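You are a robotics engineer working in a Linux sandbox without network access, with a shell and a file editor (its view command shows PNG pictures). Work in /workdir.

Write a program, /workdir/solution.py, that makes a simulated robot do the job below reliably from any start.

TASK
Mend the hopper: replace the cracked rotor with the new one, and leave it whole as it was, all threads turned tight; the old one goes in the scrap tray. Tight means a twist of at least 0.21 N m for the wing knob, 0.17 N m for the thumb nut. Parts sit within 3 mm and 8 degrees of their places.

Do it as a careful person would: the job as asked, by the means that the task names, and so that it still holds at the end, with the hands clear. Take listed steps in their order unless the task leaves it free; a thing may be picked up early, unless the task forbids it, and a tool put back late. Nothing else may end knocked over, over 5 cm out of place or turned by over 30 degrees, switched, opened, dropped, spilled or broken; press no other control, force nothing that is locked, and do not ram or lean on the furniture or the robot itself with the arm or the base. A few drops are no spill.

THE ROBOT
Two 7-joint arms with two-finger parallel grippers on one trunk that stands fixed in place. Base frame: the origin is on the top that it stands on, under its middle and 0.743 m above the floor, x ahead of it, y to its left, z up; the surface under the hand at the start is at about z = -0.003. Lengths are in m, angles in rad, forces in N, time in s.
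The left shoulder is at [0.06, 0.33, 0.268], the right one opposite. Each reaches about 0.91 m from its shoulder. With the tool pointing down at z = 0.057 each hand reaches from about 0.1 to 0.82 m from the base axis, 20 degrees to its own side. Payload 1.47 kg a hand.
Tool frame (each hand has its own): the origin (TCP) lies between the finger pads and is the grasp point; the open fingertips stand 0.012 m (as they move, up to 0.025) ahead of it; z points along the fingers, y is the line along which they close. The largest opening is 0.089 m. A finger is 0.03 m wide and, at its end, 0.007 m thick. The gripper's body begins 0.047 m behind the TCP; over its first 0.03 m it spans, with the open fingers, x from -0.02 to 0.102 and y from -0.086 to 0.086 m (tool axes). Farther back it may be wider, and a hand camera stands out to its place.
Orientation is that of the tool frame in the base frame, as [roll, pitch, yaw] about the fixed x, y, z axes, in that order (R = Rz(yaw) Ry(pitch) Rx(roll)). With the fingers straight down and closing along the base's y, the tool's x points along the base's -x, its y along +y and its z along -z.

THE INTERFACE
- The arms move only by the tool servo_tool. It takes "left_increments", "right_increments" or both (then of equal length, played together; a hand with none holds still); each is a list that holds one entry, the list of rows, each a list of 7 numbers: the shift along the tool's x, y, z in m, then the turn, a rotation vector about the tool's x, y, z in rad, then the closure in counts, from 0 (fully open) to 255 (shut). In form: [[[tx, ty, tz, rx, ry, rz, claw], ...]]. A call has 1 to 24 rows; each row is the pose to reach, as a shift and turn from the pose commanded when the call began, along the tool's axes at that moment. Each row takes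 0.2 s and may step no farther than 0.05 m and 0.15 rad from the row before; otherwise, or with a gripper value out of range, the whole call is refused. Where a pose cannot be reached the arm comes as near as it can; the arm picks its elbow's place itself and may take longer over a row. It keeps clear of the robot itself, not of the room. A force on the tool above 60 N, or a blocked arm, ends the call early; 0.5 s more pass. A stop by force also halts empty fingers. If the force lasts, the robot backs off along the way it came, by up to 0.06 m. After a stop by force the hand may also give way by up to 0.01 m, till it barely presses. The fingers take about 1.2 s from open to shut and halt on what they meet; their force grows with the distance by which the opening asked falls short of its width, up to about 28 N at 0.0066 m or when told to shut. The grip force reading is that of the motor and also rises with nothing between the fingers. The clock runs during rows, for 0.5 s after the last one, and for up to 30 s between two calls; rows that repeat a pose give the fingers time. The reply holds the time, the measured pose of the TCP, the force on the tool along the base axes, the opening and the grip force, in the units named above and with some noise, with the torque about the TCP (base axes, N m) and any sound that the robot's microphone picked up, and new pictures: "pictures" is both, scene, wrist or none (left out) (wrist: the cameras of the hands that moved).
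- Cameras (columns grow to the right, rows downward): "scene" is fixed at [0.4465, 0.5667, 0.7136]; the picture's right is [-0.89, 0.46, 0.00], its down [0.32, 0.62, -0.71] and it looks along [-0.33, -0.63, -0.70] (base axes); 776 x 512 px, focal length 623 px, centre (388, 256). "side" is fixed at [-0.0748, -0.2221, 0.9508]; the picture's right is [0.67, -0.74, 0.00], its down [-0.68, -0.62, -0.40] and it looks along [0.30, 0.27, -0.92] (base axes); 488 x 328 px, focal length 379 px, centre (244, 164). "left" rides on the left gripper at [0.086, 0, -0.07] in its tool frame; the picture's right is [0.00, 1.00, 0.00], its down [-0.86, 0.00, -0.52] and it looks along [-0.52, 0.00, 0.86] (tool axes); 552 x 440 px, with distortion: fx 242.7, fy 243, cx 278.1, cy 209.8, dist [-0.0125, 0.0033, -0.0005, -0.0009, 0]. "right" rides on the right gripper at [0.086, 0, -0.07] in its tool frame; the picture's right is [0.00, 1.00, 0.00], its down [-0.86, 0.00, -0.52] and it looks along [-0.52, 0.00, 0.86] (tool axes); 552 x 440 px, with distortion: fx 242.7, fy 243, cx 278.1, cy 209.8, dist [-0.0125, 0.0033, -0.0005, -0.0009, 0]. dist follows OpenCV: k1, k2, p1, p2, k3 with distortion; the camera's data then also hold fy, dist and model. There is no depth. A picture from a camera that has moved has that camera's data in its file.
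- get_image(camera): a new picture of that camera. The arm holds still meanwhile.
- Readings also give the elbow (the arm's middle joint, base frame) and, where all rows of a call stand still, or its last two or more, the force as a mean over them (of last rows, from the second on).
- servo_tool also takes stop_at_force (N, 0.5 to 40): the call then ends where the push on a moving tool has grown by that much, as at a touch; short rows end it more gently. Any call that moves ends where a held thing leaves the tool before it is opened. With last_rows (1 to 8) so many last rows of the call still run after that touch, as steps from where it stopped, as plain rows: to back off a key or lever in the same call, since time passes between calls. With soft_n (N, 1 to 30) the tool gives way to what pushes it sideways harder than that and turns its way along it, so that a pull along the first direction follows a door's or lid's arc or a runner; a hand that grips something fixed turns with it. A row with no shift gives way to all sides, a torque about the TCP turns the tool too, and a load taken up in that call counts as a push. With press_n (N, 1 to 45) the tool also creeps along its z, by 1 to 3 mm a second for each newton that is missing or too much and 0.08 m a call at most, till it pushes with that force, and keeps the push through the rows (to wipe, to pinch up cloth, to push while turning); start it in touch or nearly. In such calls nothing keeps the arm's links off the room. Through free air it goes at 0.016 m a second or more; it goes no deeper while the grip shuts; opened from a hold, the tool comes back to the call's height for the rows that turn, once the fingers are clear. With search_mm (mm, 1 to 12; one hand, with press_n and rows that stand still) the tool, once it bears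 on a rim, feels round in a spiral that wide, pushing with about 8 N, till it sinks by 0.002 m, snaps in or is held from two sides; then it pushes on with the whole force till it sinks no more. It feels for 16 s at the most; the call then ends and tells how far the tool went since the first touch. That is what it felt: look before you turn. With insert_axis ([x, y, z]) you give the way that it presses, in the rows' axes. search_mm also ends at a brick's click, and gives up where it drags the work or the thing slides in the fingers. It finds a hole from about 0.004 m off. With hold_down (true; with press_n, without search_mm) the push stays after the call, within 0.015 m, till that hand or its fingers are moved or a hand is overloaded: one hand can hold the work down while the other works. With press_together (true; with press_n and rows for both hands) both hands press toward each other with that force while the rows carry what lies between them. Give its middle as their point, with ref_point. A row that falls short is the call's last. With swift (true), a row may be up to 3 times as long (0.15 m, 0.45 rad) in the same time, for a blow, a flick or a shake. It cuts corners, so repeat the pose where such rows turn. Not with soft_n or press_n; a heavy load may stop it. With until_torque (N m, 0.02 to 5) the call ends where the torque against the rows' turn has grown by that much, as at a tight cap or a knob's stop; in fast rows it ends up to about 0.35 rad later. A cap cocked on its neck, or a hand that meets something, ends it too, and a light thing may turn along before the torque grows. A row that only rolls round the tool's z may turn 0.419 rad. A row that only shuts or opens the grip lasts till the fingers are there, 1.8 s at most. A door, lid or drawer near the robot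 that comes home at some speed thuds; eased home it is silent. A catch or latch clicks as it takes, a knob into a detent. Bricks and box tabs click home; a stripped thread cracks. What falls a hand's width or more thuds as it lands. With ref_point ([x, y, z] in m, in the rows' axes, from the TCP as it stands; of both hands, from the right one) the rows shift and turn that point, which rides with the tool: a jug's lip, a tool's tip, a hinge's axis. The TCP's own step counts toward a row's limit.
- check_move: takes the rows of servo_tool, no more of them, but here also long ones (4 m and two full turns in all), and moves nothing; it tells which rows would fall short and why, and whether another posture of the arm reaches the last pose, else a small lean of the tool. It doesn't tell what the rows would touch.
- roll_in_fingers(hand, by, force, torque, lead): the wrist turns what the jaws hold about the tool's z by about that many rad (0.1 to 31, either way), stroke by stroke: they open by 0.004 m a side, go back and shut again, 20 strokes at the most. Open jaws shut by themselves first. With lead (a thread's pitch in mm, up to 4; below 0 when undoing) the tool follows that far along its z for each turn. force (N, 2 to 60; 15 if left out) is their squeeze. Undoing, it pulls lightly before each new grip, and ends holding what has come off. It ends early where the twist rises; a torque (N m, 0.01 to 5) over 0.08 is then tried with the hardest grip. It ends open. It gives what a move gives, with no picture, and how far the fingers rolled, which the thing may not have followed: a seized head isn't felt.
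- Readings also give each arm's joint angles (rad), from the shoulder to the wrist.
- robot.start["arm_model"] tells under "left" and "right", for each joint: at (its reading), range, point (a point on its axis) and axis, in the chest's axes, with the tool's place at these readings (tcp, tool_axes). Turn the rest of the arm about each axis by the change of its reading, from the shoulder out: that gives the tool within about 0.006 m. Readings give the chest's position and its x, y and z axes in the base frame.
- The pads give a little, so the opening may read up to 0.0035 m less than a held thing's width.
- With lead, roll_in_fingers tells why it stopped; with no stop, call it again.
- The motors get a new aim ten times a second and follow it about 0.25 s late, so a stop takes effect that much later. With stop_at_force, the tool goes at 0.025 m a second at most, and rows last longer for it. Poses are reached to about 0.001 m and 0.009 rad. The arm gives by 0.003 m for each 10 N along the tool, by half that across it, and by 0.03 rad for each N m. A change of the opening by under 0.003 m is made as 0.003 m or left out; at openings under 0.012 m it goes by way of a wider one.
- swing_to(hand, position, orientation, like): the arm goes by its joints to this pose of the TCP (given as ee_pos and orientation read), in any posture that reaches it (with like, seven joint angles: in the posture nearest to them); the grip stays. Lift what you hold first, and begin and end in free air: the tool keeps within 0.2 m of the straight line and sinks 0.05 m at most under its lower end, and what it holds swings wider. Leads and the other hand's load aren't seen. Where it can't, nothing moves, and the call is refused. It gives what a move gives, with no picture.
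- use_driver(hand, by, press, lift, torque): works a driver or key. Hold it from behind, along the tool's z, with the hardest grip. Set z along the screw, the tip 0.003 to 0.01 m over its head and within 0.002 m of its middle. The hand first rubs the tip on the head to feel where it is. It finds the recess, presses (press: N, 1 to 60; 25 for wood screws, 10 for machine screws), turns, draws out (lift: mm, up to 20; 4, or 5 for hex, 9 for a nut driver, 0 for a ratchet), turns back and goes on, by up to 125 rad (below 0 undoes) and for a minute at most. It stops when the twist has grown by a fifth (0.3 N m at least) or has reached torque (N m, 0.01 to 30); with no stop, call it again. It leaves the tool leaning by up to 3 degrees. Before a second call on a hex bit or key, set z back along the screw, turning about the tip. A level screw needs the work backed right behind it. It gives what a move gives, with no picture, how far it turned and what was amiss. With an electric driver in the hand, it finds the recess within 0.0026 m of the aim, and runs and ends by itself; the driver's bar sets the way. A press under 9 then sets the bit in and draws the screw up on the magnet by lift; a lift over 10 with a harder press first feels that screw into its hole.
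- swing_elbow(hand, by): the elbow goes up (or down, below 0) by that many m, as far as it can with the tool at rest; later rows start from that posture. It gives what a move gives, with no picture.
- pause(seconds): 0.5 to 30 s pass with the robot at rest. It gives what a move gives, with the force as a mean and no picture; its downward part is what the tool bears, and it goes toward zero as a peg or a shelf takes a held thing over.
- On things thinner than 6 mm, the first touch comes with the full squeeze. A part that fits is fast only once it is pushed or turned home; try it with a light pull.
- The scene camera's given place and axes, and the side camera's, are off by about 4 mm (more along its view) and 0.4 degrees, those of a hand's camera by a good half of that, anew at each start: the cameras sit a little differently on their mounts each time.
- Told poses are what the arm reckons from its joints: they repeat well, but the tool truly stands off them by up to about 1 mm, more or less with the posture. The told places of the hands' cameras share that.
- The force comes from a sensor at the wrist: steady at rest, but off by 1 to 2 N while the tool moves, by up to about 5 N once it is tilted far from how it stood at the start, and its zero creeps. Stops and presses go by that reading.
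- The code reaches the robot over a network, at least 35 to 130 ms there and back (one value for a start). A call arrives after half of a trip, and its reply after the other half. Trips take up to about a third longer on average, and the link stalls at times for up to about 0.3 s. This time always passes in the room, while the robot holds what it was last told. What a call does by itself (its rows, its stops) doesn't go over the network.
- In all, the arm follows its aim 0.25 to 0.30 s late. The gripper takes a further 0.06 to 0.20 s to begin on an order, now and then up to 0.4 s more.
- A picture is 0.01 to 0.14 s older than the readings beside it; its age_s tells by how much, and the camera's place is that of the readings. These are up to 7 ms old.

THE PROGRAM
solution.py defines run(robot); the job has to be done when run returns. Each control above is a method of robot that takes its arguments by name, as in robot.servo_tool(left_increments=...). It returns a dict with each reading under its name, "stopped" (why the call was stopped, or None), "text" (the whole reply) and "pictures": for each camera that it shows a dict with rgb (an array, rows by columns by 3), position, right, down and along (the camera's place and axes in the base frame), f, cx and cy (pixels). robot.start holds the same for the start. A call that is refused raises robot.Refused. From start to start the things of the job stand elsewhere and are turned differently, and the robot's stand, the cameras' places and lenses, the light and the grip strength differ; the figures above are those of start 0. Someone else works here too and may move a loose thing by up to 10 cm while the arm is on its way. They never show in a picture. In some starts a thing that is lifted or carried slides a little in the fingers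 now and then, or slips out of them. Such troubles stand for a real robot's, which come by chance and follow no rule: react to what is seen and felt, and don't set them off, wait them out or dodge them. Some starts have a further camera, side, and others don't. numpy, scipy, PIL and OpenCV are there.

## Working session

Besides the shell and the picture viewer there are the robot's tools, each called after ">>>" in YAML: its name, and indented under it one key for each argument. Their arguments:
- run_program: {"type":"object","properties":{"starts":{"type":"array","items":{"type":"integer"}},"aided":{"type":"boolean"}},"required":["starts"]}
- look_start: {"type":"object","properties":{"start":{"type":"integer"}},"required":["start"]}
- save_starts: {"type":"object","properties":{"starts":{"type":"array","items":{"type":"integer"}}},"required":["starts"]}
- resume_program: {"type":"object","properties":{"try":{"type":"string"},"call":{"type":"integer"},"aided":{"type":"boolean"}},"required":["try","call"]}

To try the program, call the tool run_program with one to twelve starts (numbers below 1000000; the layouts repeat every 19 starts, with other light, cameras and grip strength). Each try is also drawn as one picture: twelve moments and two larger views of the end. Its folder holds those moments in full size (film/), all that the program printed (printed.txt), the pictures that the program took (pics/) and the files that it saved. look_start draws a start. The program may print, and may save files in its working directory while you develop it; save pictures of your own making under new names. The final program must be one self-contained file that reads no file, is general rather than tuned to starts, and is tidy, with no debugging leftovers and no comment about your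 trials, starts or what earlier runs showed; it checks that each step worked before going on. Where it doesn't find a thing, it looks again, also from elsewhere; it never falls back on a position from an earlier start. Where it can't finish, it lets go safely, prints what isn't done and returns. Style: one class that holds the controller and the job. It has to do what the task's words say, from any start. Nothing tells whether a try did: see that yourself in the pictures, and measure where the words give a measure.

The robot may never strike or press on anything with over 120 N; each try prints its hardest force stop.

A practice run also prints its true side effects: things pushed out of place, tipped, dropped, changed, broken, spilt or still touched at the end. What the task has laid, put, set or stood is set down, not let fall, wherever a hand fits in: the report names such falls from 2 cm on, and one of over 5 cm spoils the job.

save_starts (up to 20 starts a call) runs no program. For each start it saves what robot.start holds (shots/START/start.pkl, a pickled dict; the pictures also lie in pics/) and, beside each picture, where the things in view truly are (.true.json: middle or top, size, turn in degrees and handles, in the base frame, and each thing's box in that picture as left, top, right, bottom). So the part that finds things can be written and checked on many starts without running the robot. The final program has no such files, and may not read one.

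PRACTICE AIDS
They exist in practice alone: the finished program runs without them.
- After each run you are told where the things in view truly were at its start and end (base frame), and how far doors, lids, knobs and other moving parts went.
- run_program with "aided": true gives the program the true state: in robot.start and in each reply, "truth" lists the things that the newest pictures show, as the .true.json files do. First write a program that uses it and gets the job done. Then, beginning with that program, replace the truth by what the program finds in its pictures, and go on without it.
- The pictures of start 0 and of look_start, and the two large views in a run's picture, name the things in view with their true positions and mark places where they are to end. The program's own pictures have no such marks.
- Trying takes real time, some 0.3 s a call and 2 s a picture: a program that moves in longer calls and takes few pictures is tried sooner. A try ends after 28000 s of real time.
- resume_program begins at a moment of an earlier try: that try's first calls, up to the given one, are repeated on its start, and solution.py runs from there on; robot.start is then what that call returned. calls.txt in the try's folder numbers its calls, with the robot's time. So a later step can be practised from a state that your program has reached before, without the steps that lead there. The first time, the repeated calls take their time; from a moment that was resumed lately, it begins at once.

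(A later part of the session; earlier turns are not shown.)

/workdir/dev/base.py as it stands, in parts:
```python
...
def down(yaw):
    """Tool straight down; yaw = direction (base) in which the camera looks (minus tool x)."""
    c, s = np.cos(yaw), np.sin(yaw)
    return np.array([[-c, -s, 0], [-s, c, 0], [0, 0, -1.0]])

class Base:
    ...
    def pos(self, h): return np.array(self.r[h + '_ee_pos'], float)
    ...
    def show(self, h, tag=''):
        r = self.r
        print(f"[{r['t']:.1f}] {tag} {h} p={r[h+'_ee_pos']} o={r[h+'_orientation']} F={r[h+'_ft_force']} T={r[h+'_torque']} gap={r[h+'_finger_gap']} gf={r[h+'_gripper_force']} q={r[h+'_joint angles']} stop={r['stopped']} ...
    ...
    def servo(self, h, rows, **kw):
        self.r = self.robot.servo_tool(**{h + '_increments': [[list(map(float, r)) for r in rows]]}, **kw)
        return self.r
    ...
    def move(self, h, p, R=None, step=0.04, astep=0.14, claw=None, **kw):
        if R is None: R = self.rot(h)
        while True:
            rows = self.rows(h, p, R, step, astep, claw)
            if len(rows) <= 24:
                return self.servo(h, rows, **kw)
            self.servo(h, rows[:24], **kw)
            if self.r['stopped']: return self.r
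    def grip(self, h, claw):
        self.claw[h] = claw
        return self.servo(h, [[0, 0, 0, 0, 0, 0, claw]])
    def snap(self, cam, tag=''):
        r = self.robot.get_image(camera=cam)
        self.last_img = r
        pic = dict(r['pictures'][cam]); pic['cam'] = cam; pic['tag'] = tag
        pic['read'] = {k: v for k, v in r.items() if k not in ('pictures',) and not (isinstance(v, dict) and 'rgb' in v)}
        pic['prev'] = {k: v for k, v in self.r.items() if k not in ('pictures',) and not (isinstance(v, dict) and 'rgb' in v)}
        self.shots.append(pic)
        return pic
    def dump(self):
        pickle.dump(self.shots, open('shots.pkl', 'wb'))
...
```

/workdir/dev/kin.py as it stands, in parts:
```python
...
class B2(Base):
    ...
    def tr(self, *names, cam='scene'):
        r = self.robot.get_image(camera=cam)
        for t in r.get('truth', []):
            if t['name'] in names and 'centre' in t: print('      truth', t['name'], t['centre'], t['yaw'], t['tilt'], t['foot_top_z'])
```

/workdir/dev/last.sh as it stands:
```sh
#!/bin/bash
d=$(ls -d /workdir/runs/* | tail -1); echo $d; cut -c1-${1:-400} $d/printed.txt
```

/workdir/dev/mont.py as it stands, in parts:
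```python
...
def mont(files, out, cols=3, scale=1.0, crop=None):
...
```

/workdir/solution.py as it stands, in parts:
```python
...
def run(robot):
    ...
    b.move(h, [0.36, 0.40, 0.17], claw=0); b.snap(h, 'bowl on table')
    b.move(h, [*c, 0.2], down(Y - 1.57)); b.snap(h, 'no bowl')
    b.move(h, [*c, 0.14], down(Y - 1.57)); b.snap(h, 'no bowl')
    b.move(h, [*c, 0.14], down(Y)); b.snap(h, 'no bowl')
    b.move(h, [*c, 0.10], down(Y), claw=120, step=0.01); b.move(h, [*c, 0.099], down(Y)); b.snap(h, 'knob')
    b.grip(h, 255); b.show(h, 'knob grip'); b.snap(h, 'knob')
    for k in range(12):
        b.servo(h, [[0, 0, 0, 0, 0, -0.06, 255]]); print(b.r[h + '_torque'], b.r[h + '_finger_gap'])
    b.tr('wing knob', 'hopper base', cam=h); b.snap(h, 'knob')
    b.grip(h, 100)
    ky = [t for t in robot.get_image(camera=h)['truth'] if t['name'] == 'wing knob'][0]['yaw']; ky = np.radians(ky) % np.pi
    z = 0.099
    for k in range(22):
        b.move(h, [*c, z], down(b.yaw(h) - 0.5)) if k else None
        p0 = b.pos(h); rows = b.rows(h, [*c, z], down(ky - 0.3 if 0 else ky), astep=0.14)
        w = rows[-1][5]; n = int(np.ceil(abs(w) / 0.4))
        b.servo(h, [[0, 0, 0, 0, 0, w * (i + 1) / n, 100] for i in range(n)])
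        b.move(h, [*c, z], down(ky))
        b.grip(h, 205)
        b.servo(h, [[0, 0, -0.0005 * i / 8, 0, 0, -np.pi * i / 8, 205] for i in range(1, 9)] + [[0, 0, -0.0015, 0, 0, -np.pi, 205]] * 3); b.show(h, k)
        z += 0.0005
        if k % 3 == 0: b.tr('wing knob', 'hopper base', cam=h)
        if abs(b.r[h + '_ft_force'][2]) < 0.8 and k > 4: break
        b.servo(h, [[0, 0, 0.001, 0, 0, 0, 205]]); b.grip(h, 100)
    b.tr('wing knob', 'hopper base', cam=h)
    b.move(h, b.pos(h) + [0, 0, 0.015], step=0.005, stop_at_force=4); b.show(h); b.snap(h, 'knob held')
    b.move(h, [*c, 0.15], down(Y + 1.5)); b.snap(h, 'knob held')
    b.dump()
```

```bash
cd /workdir; tail -9 runs/011_start0/calls.txt; cat > dev/e11.py <<'EOF'
def run(robot):
    b = B2(robot); t0 = time.time()
    h = 'left'; Y = np.radians(97); b.claw[h] = 205
    c = np.array([0.2105, 0.012]); u = np.array([np.cos(Y), np.sin(Y)]); v = np.array([u[1], -u[0]])
    def put(xy, z, claw, up=0.17):
        b.move(h, [*xy, b.pos(h)[2]]); b.move(h, [*xy, z + 0.008])
        b.move(h, [*xy, z - 0.01], step=0.003, stop_at_force=2); b.show(h, 'put')
        b.grip(h, claw); b.snap(h, 'put'); b.move(h, b.pos(h) + [0, 0, 0.05]); b.snap(h, 'put5'); b.move(h, [*xy, up])
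    b.servo(h, [[0, 0, 0.001, 0, 0, 0, 205]])
    for k in range(12):
        rows = [[0, 0, 0, 0, 0, 0, 100]] + [[0, 0, 0, 0, 0, np.pi * i / 8, 100] for i in range(1, 9)] + [[0, 0, 0, 0, 0, np.pi, 205]]
        rows += [[0, 0, -0.0005 * i / 8, 0, 0, np.pi * (1 - i / 8), 205] for i in range(1, 9)]
        b.servo(h, rows); b.show(h, k)
        z = b.pos(h)[2]
        b.servo(h, [[0, 0, -0.001 * i, 0, 0, 0, 205] for i in range(1, 5)], stop_at_force=3); b.show(h, 'pull')
        b.tr('wing knob', cam=h)
        if not b.r['stopped']: break
    b.move(h, b.pos(h) + [0, 0, 0.012], step=0.005, stop_at_force=4); b.show(h); b.snap(h, 'knob held')
    b.move(h, [*c, 0.15], down(Y + 1.5)); b.snap(h, 'knob held')
    put([0.31, 0.0], 0.026, 120); b.tr('wing knob', cam=h)
    for y, z in ((Y + 1.5, 0.14), (Y, 0.14), (Y - 1.5, 0.14), (Y, 0.11)):
        b.move(h, [*c, z], down(y), claw=100); b.snap(h, 'old rotor')
    b.move(h, [*c, 0.079], step=0.01, stop_at_force=4); b.show(h); b.snap(h, 'old rotor')
    b.grip(h, 200); b.show(h); b.snap(h, 'old rotor')
    for dz in (0.003, 0.005, 0.01, 0.02):
        b.move(h, b.pos(h) + [0, 0, dz], step=0.003, stop_at_force=5); b.show(h, 'lift'); b.tr('cracked rotor', 'hopper base', cam=h)
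    b.move(h, [*c, 0.15]); b.snap(h, 'old held')
    put([0.242, -0.232], 0.032, 120); b.tr('cracked rotor', cam=h)
    for y, z in ((Y + 1.5, 0.14), (Y, 0.14), (Y - 1.5, 0.14), (Y, 0.11)):
        b.move(h, [*c, z], down(y), claw=0); b.snap(h, 'bare')
    b.dump()
EOF
cat dev/base.py dev/kin.py dev/e11.py > solution.py
```

```text
268 497.5 s servo_tool
269 499.3 s servo_tool
270 502.2 s servo_tool
271 502.3 s get_image
272 502.4 s get_image
273 503.4 s servo_tool
274 503.6 s get_image
275 507.4 s servo_tool
276 507.5 s get_image
```

>>> resume_program:
  try: "011_start0"
  call: 272
  aided: true

```text
start 0: the program ran to its end; ended at 585 s after 62 calls; force stops 0; side effects: none; picture: runs/012_start0/film.png
truly, at the start (base frame, m): hopper base middle [0.211, 0.012, 0.038], turned -83.0 degrees; rotor middle [0.268, 0.227, 0.009], turned -66.0 degrees; hopper bowl middle [0.211, 0.012, 0.082], turned -83.0 degrees; wing knob middle [0.211, 0.012, 0.079], turned -83.0 degrees; thumb nut middle [0.2, 0.106, 0.057], turned -83.0 degrees; thumb nut middle [0.222, -0.083, 0.057], turned -83.0 degrees; cracked rotor middle [0.211, 0.012, 0.058], turned -83.0 degrees; scrap tray top [0.242, -0.232, 0.001], turned -91.0 degrees; leaflet middle [0.48, -0.043, 0.135], turned -94.0 degrees; scrap tray middle [0.242, -0.232, 0.009], turned -91.0 degrees
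truly, at the end (base frame, m): hopper base middle [0.21, 0.012, 0.038], turned -83.0 degrees; rotor middle [0.268, 0.227, 0.009], turned -66.0 degrees; hopper bowl middle [0.364, 0.393, 0.032], turned -83.0 degrees; wing knob middle [0.309, 0.0, 0.007], turned -18.0 degrees; thumb nut middle [0.331, 0.12, 0.004], turned 136.0 degrees; thumb nut middle [0.32, -0.099, 0.004], turned 147.0 degrees; cracked rotor middle [0.242, -0.232, 0.013], turned -83.0 degrees; scrap tray top [0.242, -0.232, 0.001], turned -91.0 degrees; leaflet middle [0.48, -0.043, 0.135], turned -94.0 degrees; scrap tray middle [0.242, -0.232, 0.009], turned -91.0 degrees
.0006, 0.0257] o=[-3.142, 0.0, 0.051] F=[-0.3, -0.3, 0.9] T=[0.07, -0.04, 0.0] gap=0.0204 gf=18.2 q=[0.691, 0.222, 0.22, 2.456, -0.106, 0.471, 1.052] stop=stopped in row 5 (left hand): the force on the tool changed by as much as was asked; the commanded pose now lies on the row's line, as far along as the tool got
      truth wing knob [0.309, 0.0, 0.007] -18.0 0 [-0.003, 0.017]
[554.2]  left p=[0.2104, 0.012, 0.0785] o=[3.14, -0.004, -1.445] F=[-0.1, -0.4, 0.6] T=[0.06, -0.02, 0.0] gap=0.0541 gf=0.1 q=[0.97, -0.115, 0.162, 2.66, 0.038, 0.592, -0.347] stop=None
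[556.3]  left p=[0.2101, 0.0122, 0.0784] o=[3.14, -0.004, -1.445] F=[-0.3, -0.2, 0.4] T=[0.03, -0.05, 0.0] gap=0.0269 gf=27.1 q=[0.97, -0.117, 0.162, 2.662, 0.038, 0.592, -0.347] stop=None
[557.5] lift left p=[0.2102, 0.0125, 0.0813] o=[3.14, -0.004, -1.445] F=[0.2, -0.5, 0.1] T=[0.07, -0.01, 0.0] gap=0.0269 gf=27.4 q=[0.97, -0.126, 0.162, 2.66, 0.04, 0.602, -0.349] stop=None
      truth hopper base [0.211, 0.012, 0.038] -83.0 0 [-0.003, 0.078]
      truth cracked rotor [0.21, 0.012, 0.061] -83.0 0 [0.05, 0.072]
[558.7] lift left p=[0.2102, 0.012, 0.0864] o=[-3.141, -0.004, -1.445] F=[1.1, 1.1, 0.0] T=[0.09, -0.04, 0.0] gap=0.0269 gf=27.2 q=[0.97, -0.14, 0.162, 2.655, 0.042, 0.623, -0.347] stop=None
      truth hopper base [0.211, 0.012, 0.038] -83.0 0 [-0.003, 0.078]
      truth cracked rotor [0.21, 0.012, 0.066] -83.0 0 [0.055, 0.078]
[560.2] lift left p=[0.2101, 0.0121, 0.0965] o=[3.14, -0.005, -1.445] F=[-0.1, -0.6, -0.1] T=[0.12, -0.04, 0.0] gap=0.0269 gf=26.9 q=[0.97, -0.169, 0.162, 2.646, 0.049, 0.658, -0.354] stop=None
      truth hopper base [0.211, 0.012, 0.038] -83.0 0 [-0.003, 0.078]
      truth cracked rotor [0.21, 0.012, 0.076] -83.0 0 [0.065, 0.088]
[562.5] lift left p=[0.2103, 0.0115, 0.1162] o=[3.14, -0.004, -1.445] F=[-0.3, -0.4, -0.1] T=[0.05, -0.04, 0.0] gap=0.0269 gf=27.5 q=[0.97, -0.218, 0.161, 2.625, 0.056, 0.731, -0.36] stop=None
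      truth hopper base [0.21, 0.012, 0.038] -83.0 0 [-0.003, 0.078]
      truth cracked rotor [0.21, 0.011, 0.096] -83.0 0 [0.085, 0.107]
[568.6] put left p=[0.2423, -0.2332, 0.0333] o=[3.14, -0.005, -1.445] F=[-0.1, -0.6, 0.7] T=[0.05, -0.02, 0.0] gap=0.0269 gf=27.4 q=[1.1, 0.66, 0.183, 1.71, -0.155, 0.78, -0.091] stop=stopped in row 5 (left hand): the force on the tool changed by as much as was asked; the commanded pose now lies on the row's line, as far along as the tool got
      truth cracked rotor [0.242, -0.232, 0.013] -83.0 0 [0.001, 0.024]
```

```bash
cd /workdir; dev/last.sh 700 | sed -e 's/ q=\[[^]]*\]//' -e 's/(left hand): the force on the tool changed.*//' 
```

```text
/workdir/runs/012_start0
[510.2] 0 left p=[0.2105, 0.0122, 0.1038] o=[3.142, -0.003, 2.035] F=[-0.4, 2.3, 0.3] T=[0.14, -0.06, -0.02] gap=0.0204 gf=16.8 stop=None
[511.4] pull left p=[0.2105, 0.0122, 0.1038] o=[-3.14, 0.0, 2.032] F=[-0.6, 0.8, 0.4] T=[0.16, -0.01, 0.03] gap=0.0204 gf=16.9 stop=stopped in row 3 
      truth wing knob [0.211, 0.012, 0.085] 95.0 0 [0.075, 0.094]
[517.8] 1 left p=[0.2102, 0.0128, 0.1042] o=[-3.141, -0.002, 2.028] F=[-0.6, 2.2, 2.0] T=[0.2, -0.09, -0.03] gap=0.0204 gf=17.2 stop=None
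[519.1] pull left p=[0.2102, 0.0128, 0.1042] o=[-3.14, -0.003, 2.028] F=[-1.3, 4.0, 1.5] T=[0.13, -0.03, -0.01] gap=0.0204 gf=17.7 stop=stopped in row 3 
      truth wing knob [0.211, 0.012, 0.085] -85.0 0 [0.075, 0.095]
[526.6] 2 left p=[0.2103, 0.0123, 0.1045] o=[-3.14, -0.004, 2.035] F=[-1.0, 2.5, 2.0] T=[0.17, -0.05, -0.01] gap=0.0204 gf=17.5 stop=None
[528.0] pull left p=[0.2109, 0.0104, 0.1092] o=[-3.138, 0.002, 2.029] F=[-0.3, -0.6, 0.2] T=[0.09, -0.05, 0.0] gap=0.0204 gf=17.8 stop=None
      truth wing knob [0.211, 0.01, 0.09] 95.0 0 [0.08, 0.1]
[529.4]  left p=[0.2102, 0.0117, 0.1207] o=[-3.138, 0.0, 2.029] F=[-0.3, -0.8, 0.2] T=[0.11, -0.05, 0.0] gap=0.0204 gf=17.8 stop=None
[537.5] put left p=[0.3097, -0.0006, 0.0257] o=[-3.142, 0.0, 0.051] F=[-0.3, -0.3, 0.9] T=[0.07, -0.04, 0.0] gap=0.0204 gf=18.2 stop=stopped in row 5 
      truth wing knob [0.309, 0.0, 0.007] -18.0 0 [-0.003, 0.017]
[554.2]  left p=[0.2104, 0.012, 0.0785] o=[3.14, -0.004, -1.445] F=[-0.1, -0.4, 0.6] T=[0.06, -0.02, 0.0] gap=0.0541 gf=0.1 stop=None
[556.3]  left p=[0.2101, 0.0122, 0.0784] o=[3.14, -0.004, -1.445] F=[-0.3, -0.2, 0.4] T=[0.03, -0.05, 0.0] gap=0.0269 gf=27.1 stop=None
[557.5] lift left p=[0.2102, 0.0125, 0.0813] o=[3.14, -0.004, -1.445] F=[0.2, -0.5, 0.1] T=[0.07, -0.01, 0.0] gap=0.0269 gf=27.4 stop=None
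      truth hopper base [0.211, 0.012, 0.038] -83.0 0 [-0.003, 0.078]
      truth cracked rotor [0.21, 0.012, 0.061] -83.0 0 [0.05, 0.072]
[558.7] lift left p=[0.2102, 0.012, 0.0864] o=[-3.141, -0.004, -1.445] F=[1.1, 1.1, 0.0] T=[0.09, -0.04, 0.0] gap=0.0269 gf=27.2 stop=None
      truth hopper base [0.211, 0.012, 0.038] -83.0 0 [-0.003, 0.078]
      truth cracked rotor [0.21, 0.012, 0.066] -83.0 0 [0.055, 0.078]
[560.2] lift left p=[0.2101, 0.0121, 0.0965] o=[3.14, -0.005, -1.445] F=[-0.1, -0.6, -0.1] T=[0.12, -0.04, 0.0] gap=0.0269 gf=26.9 stop=None
      truth hopper base [0.211, 0.012, 0.038] -83.0 0 [-0.003, 0.078]
      truth cracked rotor [0.21, 0.012, 0.076] -83.0 0 [0.065, 0.088]
[562.5] lift left p=[0.2103, 0.0115, 0.1162] o=[3.14, -0.004, -1.445] F=[-0.3, -0.4, -0.1] T=[0.05, -0.04, 0.0] gap=0.0269 gf=27.5 stop=None
      truth hopper base [0.21, 0.012, 0.038] -83.0 0 [-0.003, 0.078]
      truth cracked rotor [0.21, 0.011, 0.096] -83.0 0 [0.085, 0.107]
[568.6] put left p=[0.2423, -0.2332, 0.0333] o=[3.14, -0.005, -1.445] F=[-0.1, -0.6, 0.7] T=[0.05, -0.02, 0.0] gap=0.0269 gf=27.4 stop=stopped in row 5 
      truth cracked rotor [0.242, -0.232, 0.013] -83.0 0 [0.001, 0.024]
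```

```bash
cd /workdir; ls; ls dev runs runs/012_start0 runs/011_start0; cat dev/base.py dev/kin.py dev/common.py dev/mont.py dev/last.sh
```

```text
dev
pics
runs
shots
solution.py
start0
dev:
base.py
common.py
e1.py
e10.py
e11.py
e2.py
e3.py
e4.py
e5.py
e6.py
e7.py
e8.py
e9.py
kin.py
last.sh
mont.py

runs:
002_start0
003_start0
004_start0
005_start0
006_start0
007_start0
008_start0
009_start0
010_start0
011_start0
012_start0

runs/011_start0:
calls.txt
film
film.png
pics
printed.txt
shots.pkl
solution.py

runs/012_start0:
calls.txt
film
film.png
pics
printed.txt
shots.pkl
solution.py
import time, pickle, json
import numpy as np
import cv2
from scipy.spatial.transform import Rotation as Rot

def down(yaw):
    """Tool straight down; yaw = direction (base) in which the camera looks (minus tool x)."""
    c, s = np.cos(yaw), np.sin(yaw)
    return np.array([[-c, -s, 0], [-s, c, 0], [0, 0, -1.0]])

class Base:
    def __init__(self, robot):
        self.robot = robot
        self.r = robot.start
        self.claw = {'left': 0, 'right': 0}
        self.shots = []
    def pos(self, h): return np.array(self.r[h + '_ee_pos'], float)
    def rot(self, h): return Rot.from_euler('xyz', self.r[h + '_orientation']).as_matrix()
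    def yaw(self, h):
        R = self.rot(h); return np.arctan2(-R[1, 0], -R[0, 0])
    def show(self, h, tag=''):
        r = self.r
        print(f"[{r['t']:.1f}] {tag} {h} p={r[h+'_ee_pos']} o={r[h+'_orientation']} F={r[h+'_ft_force']} T={r[h+'_torque']} gap={r[h+'_finger_gap']} gf={r[h+'_gripper_force']} q={r[h+'_joint angles']} stop={r['stopped']}")
    def extra(self):
        return [l for l in self.r['text'].split('\n') if not l.startswith(('left_', 'right_', 'chest', 't:'))]
    def servo(self, h, rows, **kw):
        self.r = self.robot.servo_tool(**{h + '_increments': [[list(map(float, r)) for r in rows]]}, **kw)
        return self.r
    def rows(self, h, p, R, step=0.04, astep=0.14, claw=None):
        p0, R0 = self.pos(h), self.rot(h)
        d = R0.T @ (np.asarray(p, float) - p0); w = Rot.from_matrix(R0.T @ R).as_rotvec()
        n = int(max(1, np.ceil(np.linalg.norm(d) / step), np.ceil(np.linalg.norm(w) / astep)))
        if claw is not None: self.claw[h] = claw
        return [[*(d * (i + 1) / n), *(w * (i + 1) / n), self.claw[h]] for i in range(n)]
    def move(self, h, p, R=None, step=0.04, astep=0.14, claw=None, **kw):
        if R is None: R = self.rot(h)
        while True:
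            rows = self.rows(h, p, R, step, astep, claw)
            if len(rows) <= 24:
                return self.servo(h, rows, **kw)
            self.servo(h, rows[:24], **kw)
            if self.r['stopped']: return self.r
    def grip(self, h, claw):
        self.claw[h] = claw
        return self.servo(h, [[0, 0, 0, 0, 0, 0, claw]])
    def snap(self, cam, tag=''):
        r = self.robot.get_image(camera=cam)
        self.last_img = r
        pic = dict(r['pictures'][cam]); pic['cam'] = cam; pic['tag'] = tag
        pic['read'] = {k: v for k, v in r.items() if k not in ('pictures',) and not (isinstance(v, dict) and 'rgb' in v)}
        pic['prev'] = {k: v for k, v in self.r.items() if k not in ('pictures',) and not (isinstance(v, dict) and 'rgb' in v)}
        self.shots.append(pic)
        return pic
    def dump(self):
        pickle.dump(self.shots, open('shots.pkl', 'wb'))
    def truth(self, name):
        return [t for t in self.robot.start['truth'] if t['name'] == name and 'centre' in t]
class Kin:
    def __init__(self, start, h):
        m = start['arm_model'][h]
        self.at = np.array(m['at']); self.lim = np.array(m['range'])
        o = np.array(start['chest position']); A = np.array(start['chest axes']).T
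        self.pt = np.array(m['point']) @ A.T + o
        self.ax = np.array(m['axis']) @ A.T; self.ax /= np.linalg.norm(self.ax, axis=1)[:, None]
        self.tcp = A @ m['tcp'] + o; self.R = Rot.from_matrix(A @ np.array(m['tool_axes']).T).as_matrix()
    def fk(self, q):
        R, t = np.eye(3), np.zeros(3); P, A = [], []
        for i in range(7):
            P.append(R @ self.pt[i] + t); A.append(R @ self.ax[i])
            Ri = cv2.Rodrigues(self.ax[i] * (q[i] - self.at[i]))[0]
            t = t + R @ (self.pt[i] - Ri @ self.pt[i]); R = R @ Ri
        return R @ self.tcp + t, R @ self.R, np.array(P), np.array(A)
    def ik(self, p, R, q, fix=2):
        q = np.array(q, float); free = [i for i in range(7) if i != fix]
        for _ in range(100):
            x, Rx, P, A = self.fk(q)
            e = np.r_[p - x, 0.3 * cv2.Rodrigues(R @ Rx.T)[0].ravel()]
            if np.linalg.norm(e) < 1e-5: break
            J = np.r_[np.cross(A, x - P).T, 0.3 * A.T][:, free]
            d = J.T @ np.linalg.solve(J @ J.T + 1e-4 * np.eye(6), e)
            q[free] += d * min(1, 0.4 / np.abs(d).max())
        else: return None
        q = np.where(self.lim[:, 1] + self.lim[:, 0] < 0.1, (q + np.pi) % (2 * np.pi) - np.pi, q)
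        return q
    def plane(self, h, p, R, q3=0.0):
        s = -1 if h == 'left' else 1
        b = np.arctan2(p[1] - self.pt[0][1], p[0] - self.pt[0][0])
        yaw = np.arctan2(-R[1, 0], -R[0, 0])
        q7 = (s * (b - yaw) + 2 * np.pi) % (2 * np.pi) - np.pi
        return self.ik(np.array(p), R, [s * b, 0, q3, 2.2, 0, 1.0, q7])

class B2(Base):
    def __init__(self, robot, arm_model=None):
        super().__init__(robot)
        st = robot.start if 'arm_model' in robot.start else pickle.load(open('/workdir/shots/0/start.pkl', 'rb'))
        self.K = {h: Kin(st, h) for h in ('left', 'right')}
        for h in self.claw: self.claw[h] = self.counts(self.r[h + '_finger_gap']) if self.r[h + '_gripper_force'] < 5 else 255
    def counts(self, gap): return float(np.clip(255 * (1 - gap / 0.0887), 0, 255))
    def swing(self, h, p, R, like=None):
        if like is None: like = self.K[h].plane(h, p, R)
        self.r = self.robot.swing_to(hand=h, position=[float(v) for v in p], orientation=[float(v) for v in Rot.from_matrix(R).as_euler('xyz')], like=[float(v) for v in like])
    def roll(self, h, **kw):
        self.r = self.robot.roll_in_fingers(hand=h, **kw); self.show(h, f'roll {kw}'); print('    ', self.extra())
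    def tr(self, *names, cam='scene'):
        r = self.robot.get_image(camera=cam)
        for t in r.get('truth', []):
            if t['name'] in names and 'centre' in t: print('      truth', t['name'], t['centre'], t['yaw'], t['tilt'], t['foot_top_z'])
import pickle, numpy as np, cv2, json, glob
def start(s): return pickle.load(open(f'/workdir/shots/{s}/start.pkl','rb'))
def truth(s):
    seen={}
    for f in glob.glob(f'/workdir/shots/{s}/pics/*.true.json'):
        for t in json.load(open(f))['things']:
            if 'centre' in t: seen[(t['name'],tuple(t['centre']))]=t
    return list(seen.values())
def proj(p,X):
    X=np.atleast_2d(X)-p['position']
    x=X@p['right'];y=X@p['down'];z=X@p['along']
    x=x/z;y=y/z
    if p.get('dist') is not None:
        k1,k2,p1,p2,k3=p['dist'][:5]; r2=x*x+y*y; a=1+k1*r2+k2*r2*r2+k3*r2**3
        x,y=x*a+2*p1*x*y+p2*(r2+2*x*x),y*a+p1*(r2+2*y*y)+2*p2*x*y
    return np.c_[p['f']*x+p['cx'],p.get('fy',p['f'])*y+p['cy']],z
def ortho(p,z,x0=-0.2,x1=0.8,y0=-0.7,y1=0.8,res=0.002):
    xs=np.arange(x1,x0,-res);ys=np.arange(y1,y0,-res)
    X,Y=np.meshgrid(xs,ys,indexing='ij')
    uv,d=proj(p,np.c_[X.ravel(),Y.ravel(),np.full(X.size,z)])
    uv[d<0.02]=-10
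    m=uv.reshape(*X.shape,2).astype(np.float32)
    return cv2.remap(p['rgb'][:,:,::-1].copy(),m[...,0],m[...,1],cv2.INTER_LINEAR)
def grid(im,x1=0.8,y1=0.8,res=0.002,step=0.1):
    for k in np.arange(-1,1.01,step):
        r=int(round((x1-k)/res));c=int(round((y1-k)/res))
        cv2.line(im,(0,r),(im.shape[1],r),(0,255,255) if abs(k)<1e-6 else (0,120,0),1);cv2.line(im,(c,0),(c,im.shape[0]),(0,255,255) if abs(k)<1e-6 else (0,120,0),1)
        cv2.putText(im,f'{k:.2f}',(2,r-2),0,0.35,(255,255,255));cv2.putText(im,f'{k:.2f}',(c+2,10),0,0.35,(255,255,255))
    return im
import sys, cv2, numpy as np, os
def mont(files, out, cols=3, scale=1.0, crop=None):
    ims=[]
    for f in files:
        im=cv2.imread(f) if isinstance(f,str) else f
        if crop: im=im[crop[1]:crop[3],crop[0]:crop[2]]
        im=cv2.resize(im,None,fx=scale,fy=scale,interpolation=cv2.INTER_CUBIC if scale>1 else cv2.INTER_AREA)
        if isinstance(f,str): cv2.putText(im,os.path.basename(f)[:-4],(4,14),0,0.5,(0,255,0),1)
        ims.append(im)
    H=max(i.shape[0] for i in ims);W=max(i.shape[1] for i in ims)
    ims=[cv2.copyMakeBorder(i,0,H-i.shape[0],0,W-i.shape[1],0) for i in ims]
    while len(ims)%cols: ims.append(ims[0]*0)
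    cv2.imwrite(out,np.vstack([np.hstack(ims[i:i+cols]) for i in range(0,len(ims),cols)]))
if __name__=='__main__':
    mont(sys.argv[4:],sys.argv[1],int(sys.argv[2]),float(sys.argv[3]))
#!/bin/bash
d=$(ls -d /workdir/runs/* | tail -1); echo $d; cut -c1-${1:-400} $d/printed.txt
```

```bash
cd /workdir; cat dev/e11.py; cat dev/e10.py; cat dev/e9.py; cat runs/012_start0/calls.txt | tail -30
```

```text
def run(robot):
    b = B2(robot); t0 = time.time()
    h = 'left'; Y = np.radians(97); b.claw[h] = 205
    c = np.array([0.2105, 0.012]); u = np.array([np.cos(Y), np.sin(Y)]); v = np.array([u[1], -u[0]])
    def put(xy, z, claw, up=0.17):
        b.move(h, [*xy, b.pos(h)[2]]); b.move(h, [*xy, z + 0.008])
        b.move(h, [*xy, z - 0.01], step=0.003, stop_at_force=2); b.show(h, 'put')
        b.grip(h, claw); b.snap(h, 'put'); b.move(h, b.pos(h) + [0, 0, 0.05]); b.snap(h, 'put5'); b.move(h, [*xy, up])
    b.servo(h, [[0, 0, 0.001, 0, 0, 0, 205]])
    for k in range(12):
        rows = [[0, 0, 0, 0, 0, 0, 100]] + [[0, 0, 0, 0, 0, np.pi * i / 8, 100] for i in range(1, 9)] + [[0, 0, 0, 0, 0, np.pi, 205]]
        rows += [[0, 0, -0.0005 * i / 8, 0, 0, np.pi * (1 - i / 8), 205] for i in range(1, 9)]
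        b.servo(h, rows); b.show(h, k)
        z = b.pos(h)[2]
        b.servo(h, [[0, 0, -0.001 * i, 0, 0, 0, 205] for i in range(1, 5)], stop_at_force=3); b.show(h, 'pull')
        b.tr('wing knob', cam=h)
        if not b.r['stopped']: break
    b.move(h, b.pos(h) + [0, 0, 0.012], step=0.005, stop_at_force=4); b.show(h); b.snap(h, 'knob held')
    b.move(h, [*c, 0.15], down(Y + 1.5)); b.snap(h, 'knob held')
    put([0.31, 0.0], 0.026, 120); b.tr('wing knob', cam=h)
    for y, z in ((Y + 1.5, 0.14), (Y, 0.14), (Y - 1.5, 0.14), (Y, 0.11)):
        b.move(h, [*c, z], down(y), claw=100); b.snap(h, 'old rotor')
    b.move(h, [*c, 0.079], step=0.01, stop_at_force=4); b.show(h); b.snap(h, 'old rotor')
    b.grip(h, 200); b.show(h); b.snap(h, 'old rotor')
    for dz in (0.003, 0.005, 0.01, 0.02):
        b.move(h, b.pos(h) + [0, 0, dz], step=0.003, stop_at_force=5); b.show(h, 'lift'); b.tr('cracked rotor', 'hopper base', cam=h)
    b.move(h, [*c, 0.15]); b.snap(h, 'old held')
    put([0.242, -0.232], 0.032, 120); b.tr('cracked rotor', cam=h)
    for y, z in ((Y + 1.5, 0.14), (Y, 0.14), (Y - 1.5, 0.14), (Y, 0.11)):
        b.move(h, [*c, z], down(y), claw=0); b.snap(h, 'bare')
    b.dump()
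def run(robot):
    b = B2(robot); t0 = time.time()
    h = 'left'; Y = np.radians(97); b.claw[h] = 255
    c = np.array([0.211, 0.012]); u = np.array([np.cos(Y), np.sin(Y)]); v = np.array([u[1], -u[0]])
    def put(xy, z, claw, up=0.17):
        b.move(h, [*xy, b.pos(h)[2]]); b.move(h, [*xy, z + 0.008])
        b.move(h, [*xy, z - 0.01], step=0.003, stop_at_force=2); b.show(h, 'put')
        b.grip(h, claw); b.snap(h, 'put'); b.move(h, b.pos(h) + [0, 0, 0.05]); b.snap(h, 'put5'); b.move(h, [*xy, up])
    b.move(h, b.pos(h) + [0, 0, 0.02]); b.move(h, [0.36, 0.25, 0.2])
    put([0.42, 0.40], 0.075, 190); b.tr('hopper bowl', cam=h)
    b.move(h, [0.36, 0.40, 0.17], claw=0); b.snap(h, 'bowl on table')
    b.move(h, [*c, 0.2], down(Y - 1.57)); b.snap(h, 'no bowl')
    b.move(h, [*c, 0.14], down(Y - 1.57)); b.snap(h, 'no bowl')
    b.move(h, [*c, 0.14], down(Y)); b.snap(h, 'no bowl')
    b.move(h, [*c, 0.10], down(Y), claw=120, step=0.01); b.move(h, [*c, 0.099], down(Y)); b.snap(h, 'knob')
    b.grip(h, 255); b.show(h, 'knob grip'); b.snap(h, 'knob')
    for k in range(12):
        b.servo(h, [[0, 0, 0, 0, 0, -0.06, 255]]); print(b.r[h + '_torque'], b.r[h + '_finger_gap'])
    b.tr('wing knob', 'hopper base', cam=h); b.snap(h, 'knob')
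    b.grip(h, 100)
    ky = [t for t in robot.get_image(camera=h)['truth'] if t['name'] == 'wing knob'][0]['yaw']; ky = np.radians(ky) % np.pi
    z = 0.099
    for k in range(22):
        b.move(h, [*c, z], down(b.yaw(h) - 0.5)) if k else None
        p0 = b.pos(h); rows = b.rows(h, [*c, z], down(ky - 0.3 if 0 else ky), astep=0.14)
        w = rows[-1][5]; n = int(np.ceil(abs(w) / 0.4))
        b.servo(h, [[0, 0, 0, 0, 0, w * (i + 1) / n, 100] for i in range(n)])
        b.move(h, [*c, z], down(ky))
        b.grip(h, 205)
        b.servo(h, [[0, 0, -0.0005 * i / 8, 0, 0, -np.pi * i / 8, 205] for i in range(1, 9)] + [[0, 0, -0.0015, 0, 0, -np.pi, 205]] * 3); b.show(h, k)
        z += 0.0005
        if k % 3 == 0: b.tr('wing knob', 'hopper base', cam=h)
        if abs(b.r[h + '_ft_force'][2]) < 0.8 and k > 4: break
        b.servo(h, [[0, 0, 0.001, 0, 0, 0, 205]]); b.grip(h, 100)
    b.tr('wing knob', 'hopper base', cam=h)
    b.move(h, b.pos(h) + [0, 0, 0.015], step=0.005, stop_at_force=4); b.show(h); b.snap(h, 'knob held')
    b.move(h, [*c, 0.15], down(Y + 1.5)); b.snap(h, 'knob held')
    b.dump()
def run(robot):
    b = B2(robot); t0 = time.time()
    h = 'left'; Y = np.radians(97); b.claw[h] = 200
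    c = np.array([0.211, 0.012]); u = np.array([np.cos(Y), np.sin(Y)]); v = np.array([u[1], -u[0]])
    def put(xy, z, claw):
        b.move(h, [*xy, b.pos(h)[2]]); b.move(h, [*xy, z + 0.008])
        b.move(h, [*xy, z - 0.01], step=0.003, stop_at_force=2); b.show(h, 'put')
        b.grip(h, claw); b.snap(h, 'put'); b.move(h, b.pos(h) + [0, 0, 0.05]); b.snap(h, 'put5'); b.move(h, [*xy, 0.17])
    b.move(h, b.pos(h) + [0, 0, 0.03]); b.snap(h, 'nut held')
    put([0.32, -0.10], 0.026, 150)
    n = [0.2, 0.106]
    b.move(h, [*n, 0.17], down(Y - 0.4)); b.snap(h, 'over nut A')
    b.move(h, [*n, 0.10], claw=160); b.move(h, [*n, 0.079], step=0.01, stop_at_force=5); b.show(h); b.move(h, [*n, 0.079], down(Y - 0.4))
    b.grip(h, 255); b.show(h)
    for k in range(6):
        b.servo(h, [[0, 0, 0, 0, 0, -0.04, 255]]); print(b.r[h + '_torque'])
    b.servo(h, [[0, 0, 0, 0, 0, -0.28, 255], [0, 0, 0, 0, 0, -0.56, 255]]); b.show(h); b.tr('thumb nut')
    for k in range(22):
        rows = []
        for i in range(3):
            z = -0.00011 * i
            rows += [[0, 0, z, 0, 0, 0.01, 172], [0, 0, z, 0, 0, 0.41, 172], [0, 0, z, 0, 0, 0.82, 172], [0, 0, z, 0, 0, 0.81, 200],
                     [0, 0, z, 0, 0, 0.41, 200], [0, 0, z - 0.00011, 0, 0, 0, 200]]
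        if k > 15: rows += [[0, 0, z - 0.0011, 0, 0, 0, 200]] * 3
        b.servo(h, rows); b.claw[h] = 200
        if k > 15:
            b.show(h, f'strokes {k}')
            if abs(b.r[h + '_ft_force'][2]) < 0.8: break
            b.servo(h, [[0, 0, 0.001, 0, 0, 0, 200]])
    b.move(h, b.pos(h) + [0, 0, 0.015], step=0.005, stop_at_force=4); b.show(h)
    b.move(h, [*n, 0.17]); b.snap(h, 'nut A held')
    put([0.33, 0.12], 0.026, 150)
    for y, off in ((Y, 0), (Y + 1.57, 0), (Y, -0.095), (Y - 1.57, 0)):
        b.move(h, [*(c + off * u), 0.16], down(y), claw=0); b.snap(h, 'bowl no nuts')
    g = c + 0.058 * v
    b.move(h, [*g, 0.17], down(Y), claw=190); b.snap(h, 'rim')
    b.move(h, [*g, 0.125], step=0.01, stop_at_force=5); b.show(h); b.snap(h, 'rim')
    b.grip(h, 255); b.show(h, 'bowl grip'); b.snap(h, 'rim'); b.tr('hopper bowl', 'hopper base')
    for dz in (0.003, 0.005, 0.01):
        b.move(h, b.pos(h) + [0, 0, dz], step=0.003); b.show(h, 'lift'); b.tr('hopper bowl', 'hopper base')
    b.snap(h, 'bowl lifted')
    b.move(h, b.pos(h) + [0, 0, 0.04], step=0.01); b.show(h, 'lift'); b.snap(h, 'bowl lifted'); b.tr('hopper bowl', 'hopper base')
    b.dump()
305 554.3 s get_image
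306 556.3 s servo_tool
307 556.4 s get_image
308 557.5 s servo_tool
309 557.6 s get_image
310 558.7 s servo_tool
311 558.8 s get_image
312 560.2 s servo_tool
313 560.4 s get_image
314 562.5 s servo_tool
315 562.6 s get_image
316 563.5 s servo_tool
317 563.6 s get_image
318 565.6 s servo_tool
319 567.0 s servo_tool
320 568.6 s servo_tool
321 569.9 s servo_tool
322 570.0 s get_image
323 571.1 s servo_tool
324 571.2 s get_image
325 572.4 s servo_tool
326 572.5 s get_image
327 575.6 s servo_tool
328 575.7 s get_image
329 578.5 s servo_tool
330 578.6 s get_image
331 581.5 s servo_tool
332 581.6 s get_image
333 584.4 s servo_tool
334 584.5 s get_image
```

```bash
cd /workdir; cat > /tmp/v.py <<'E'
import sys; sys.path.insert(0,'/workdir/dev')
from mont import mont
import pickle,cv2
S=pickle.load(open(sys.argv[1],'rb'))
idx=[int(a) for a in sys.argv[4:]] or range(len(S))
ims=[]
for i in idx:
    s=S[i]; im=s['rgb'][:,:,::-1].copy(); cv2.putText(im,f"{i} {s.get('tag','')}",(4,14),0,0.5,(0,255,0),1); ims.append(im)
mont(ims,'/tmp/m.png',int(sys.argv[2]),float(sys.argv[3])); print(len(S))
E
cp /tmp/v.py dev/v.py; python dev/v.py runs/012_start0/shots.pkl 4 0.85
```

```text
17
```

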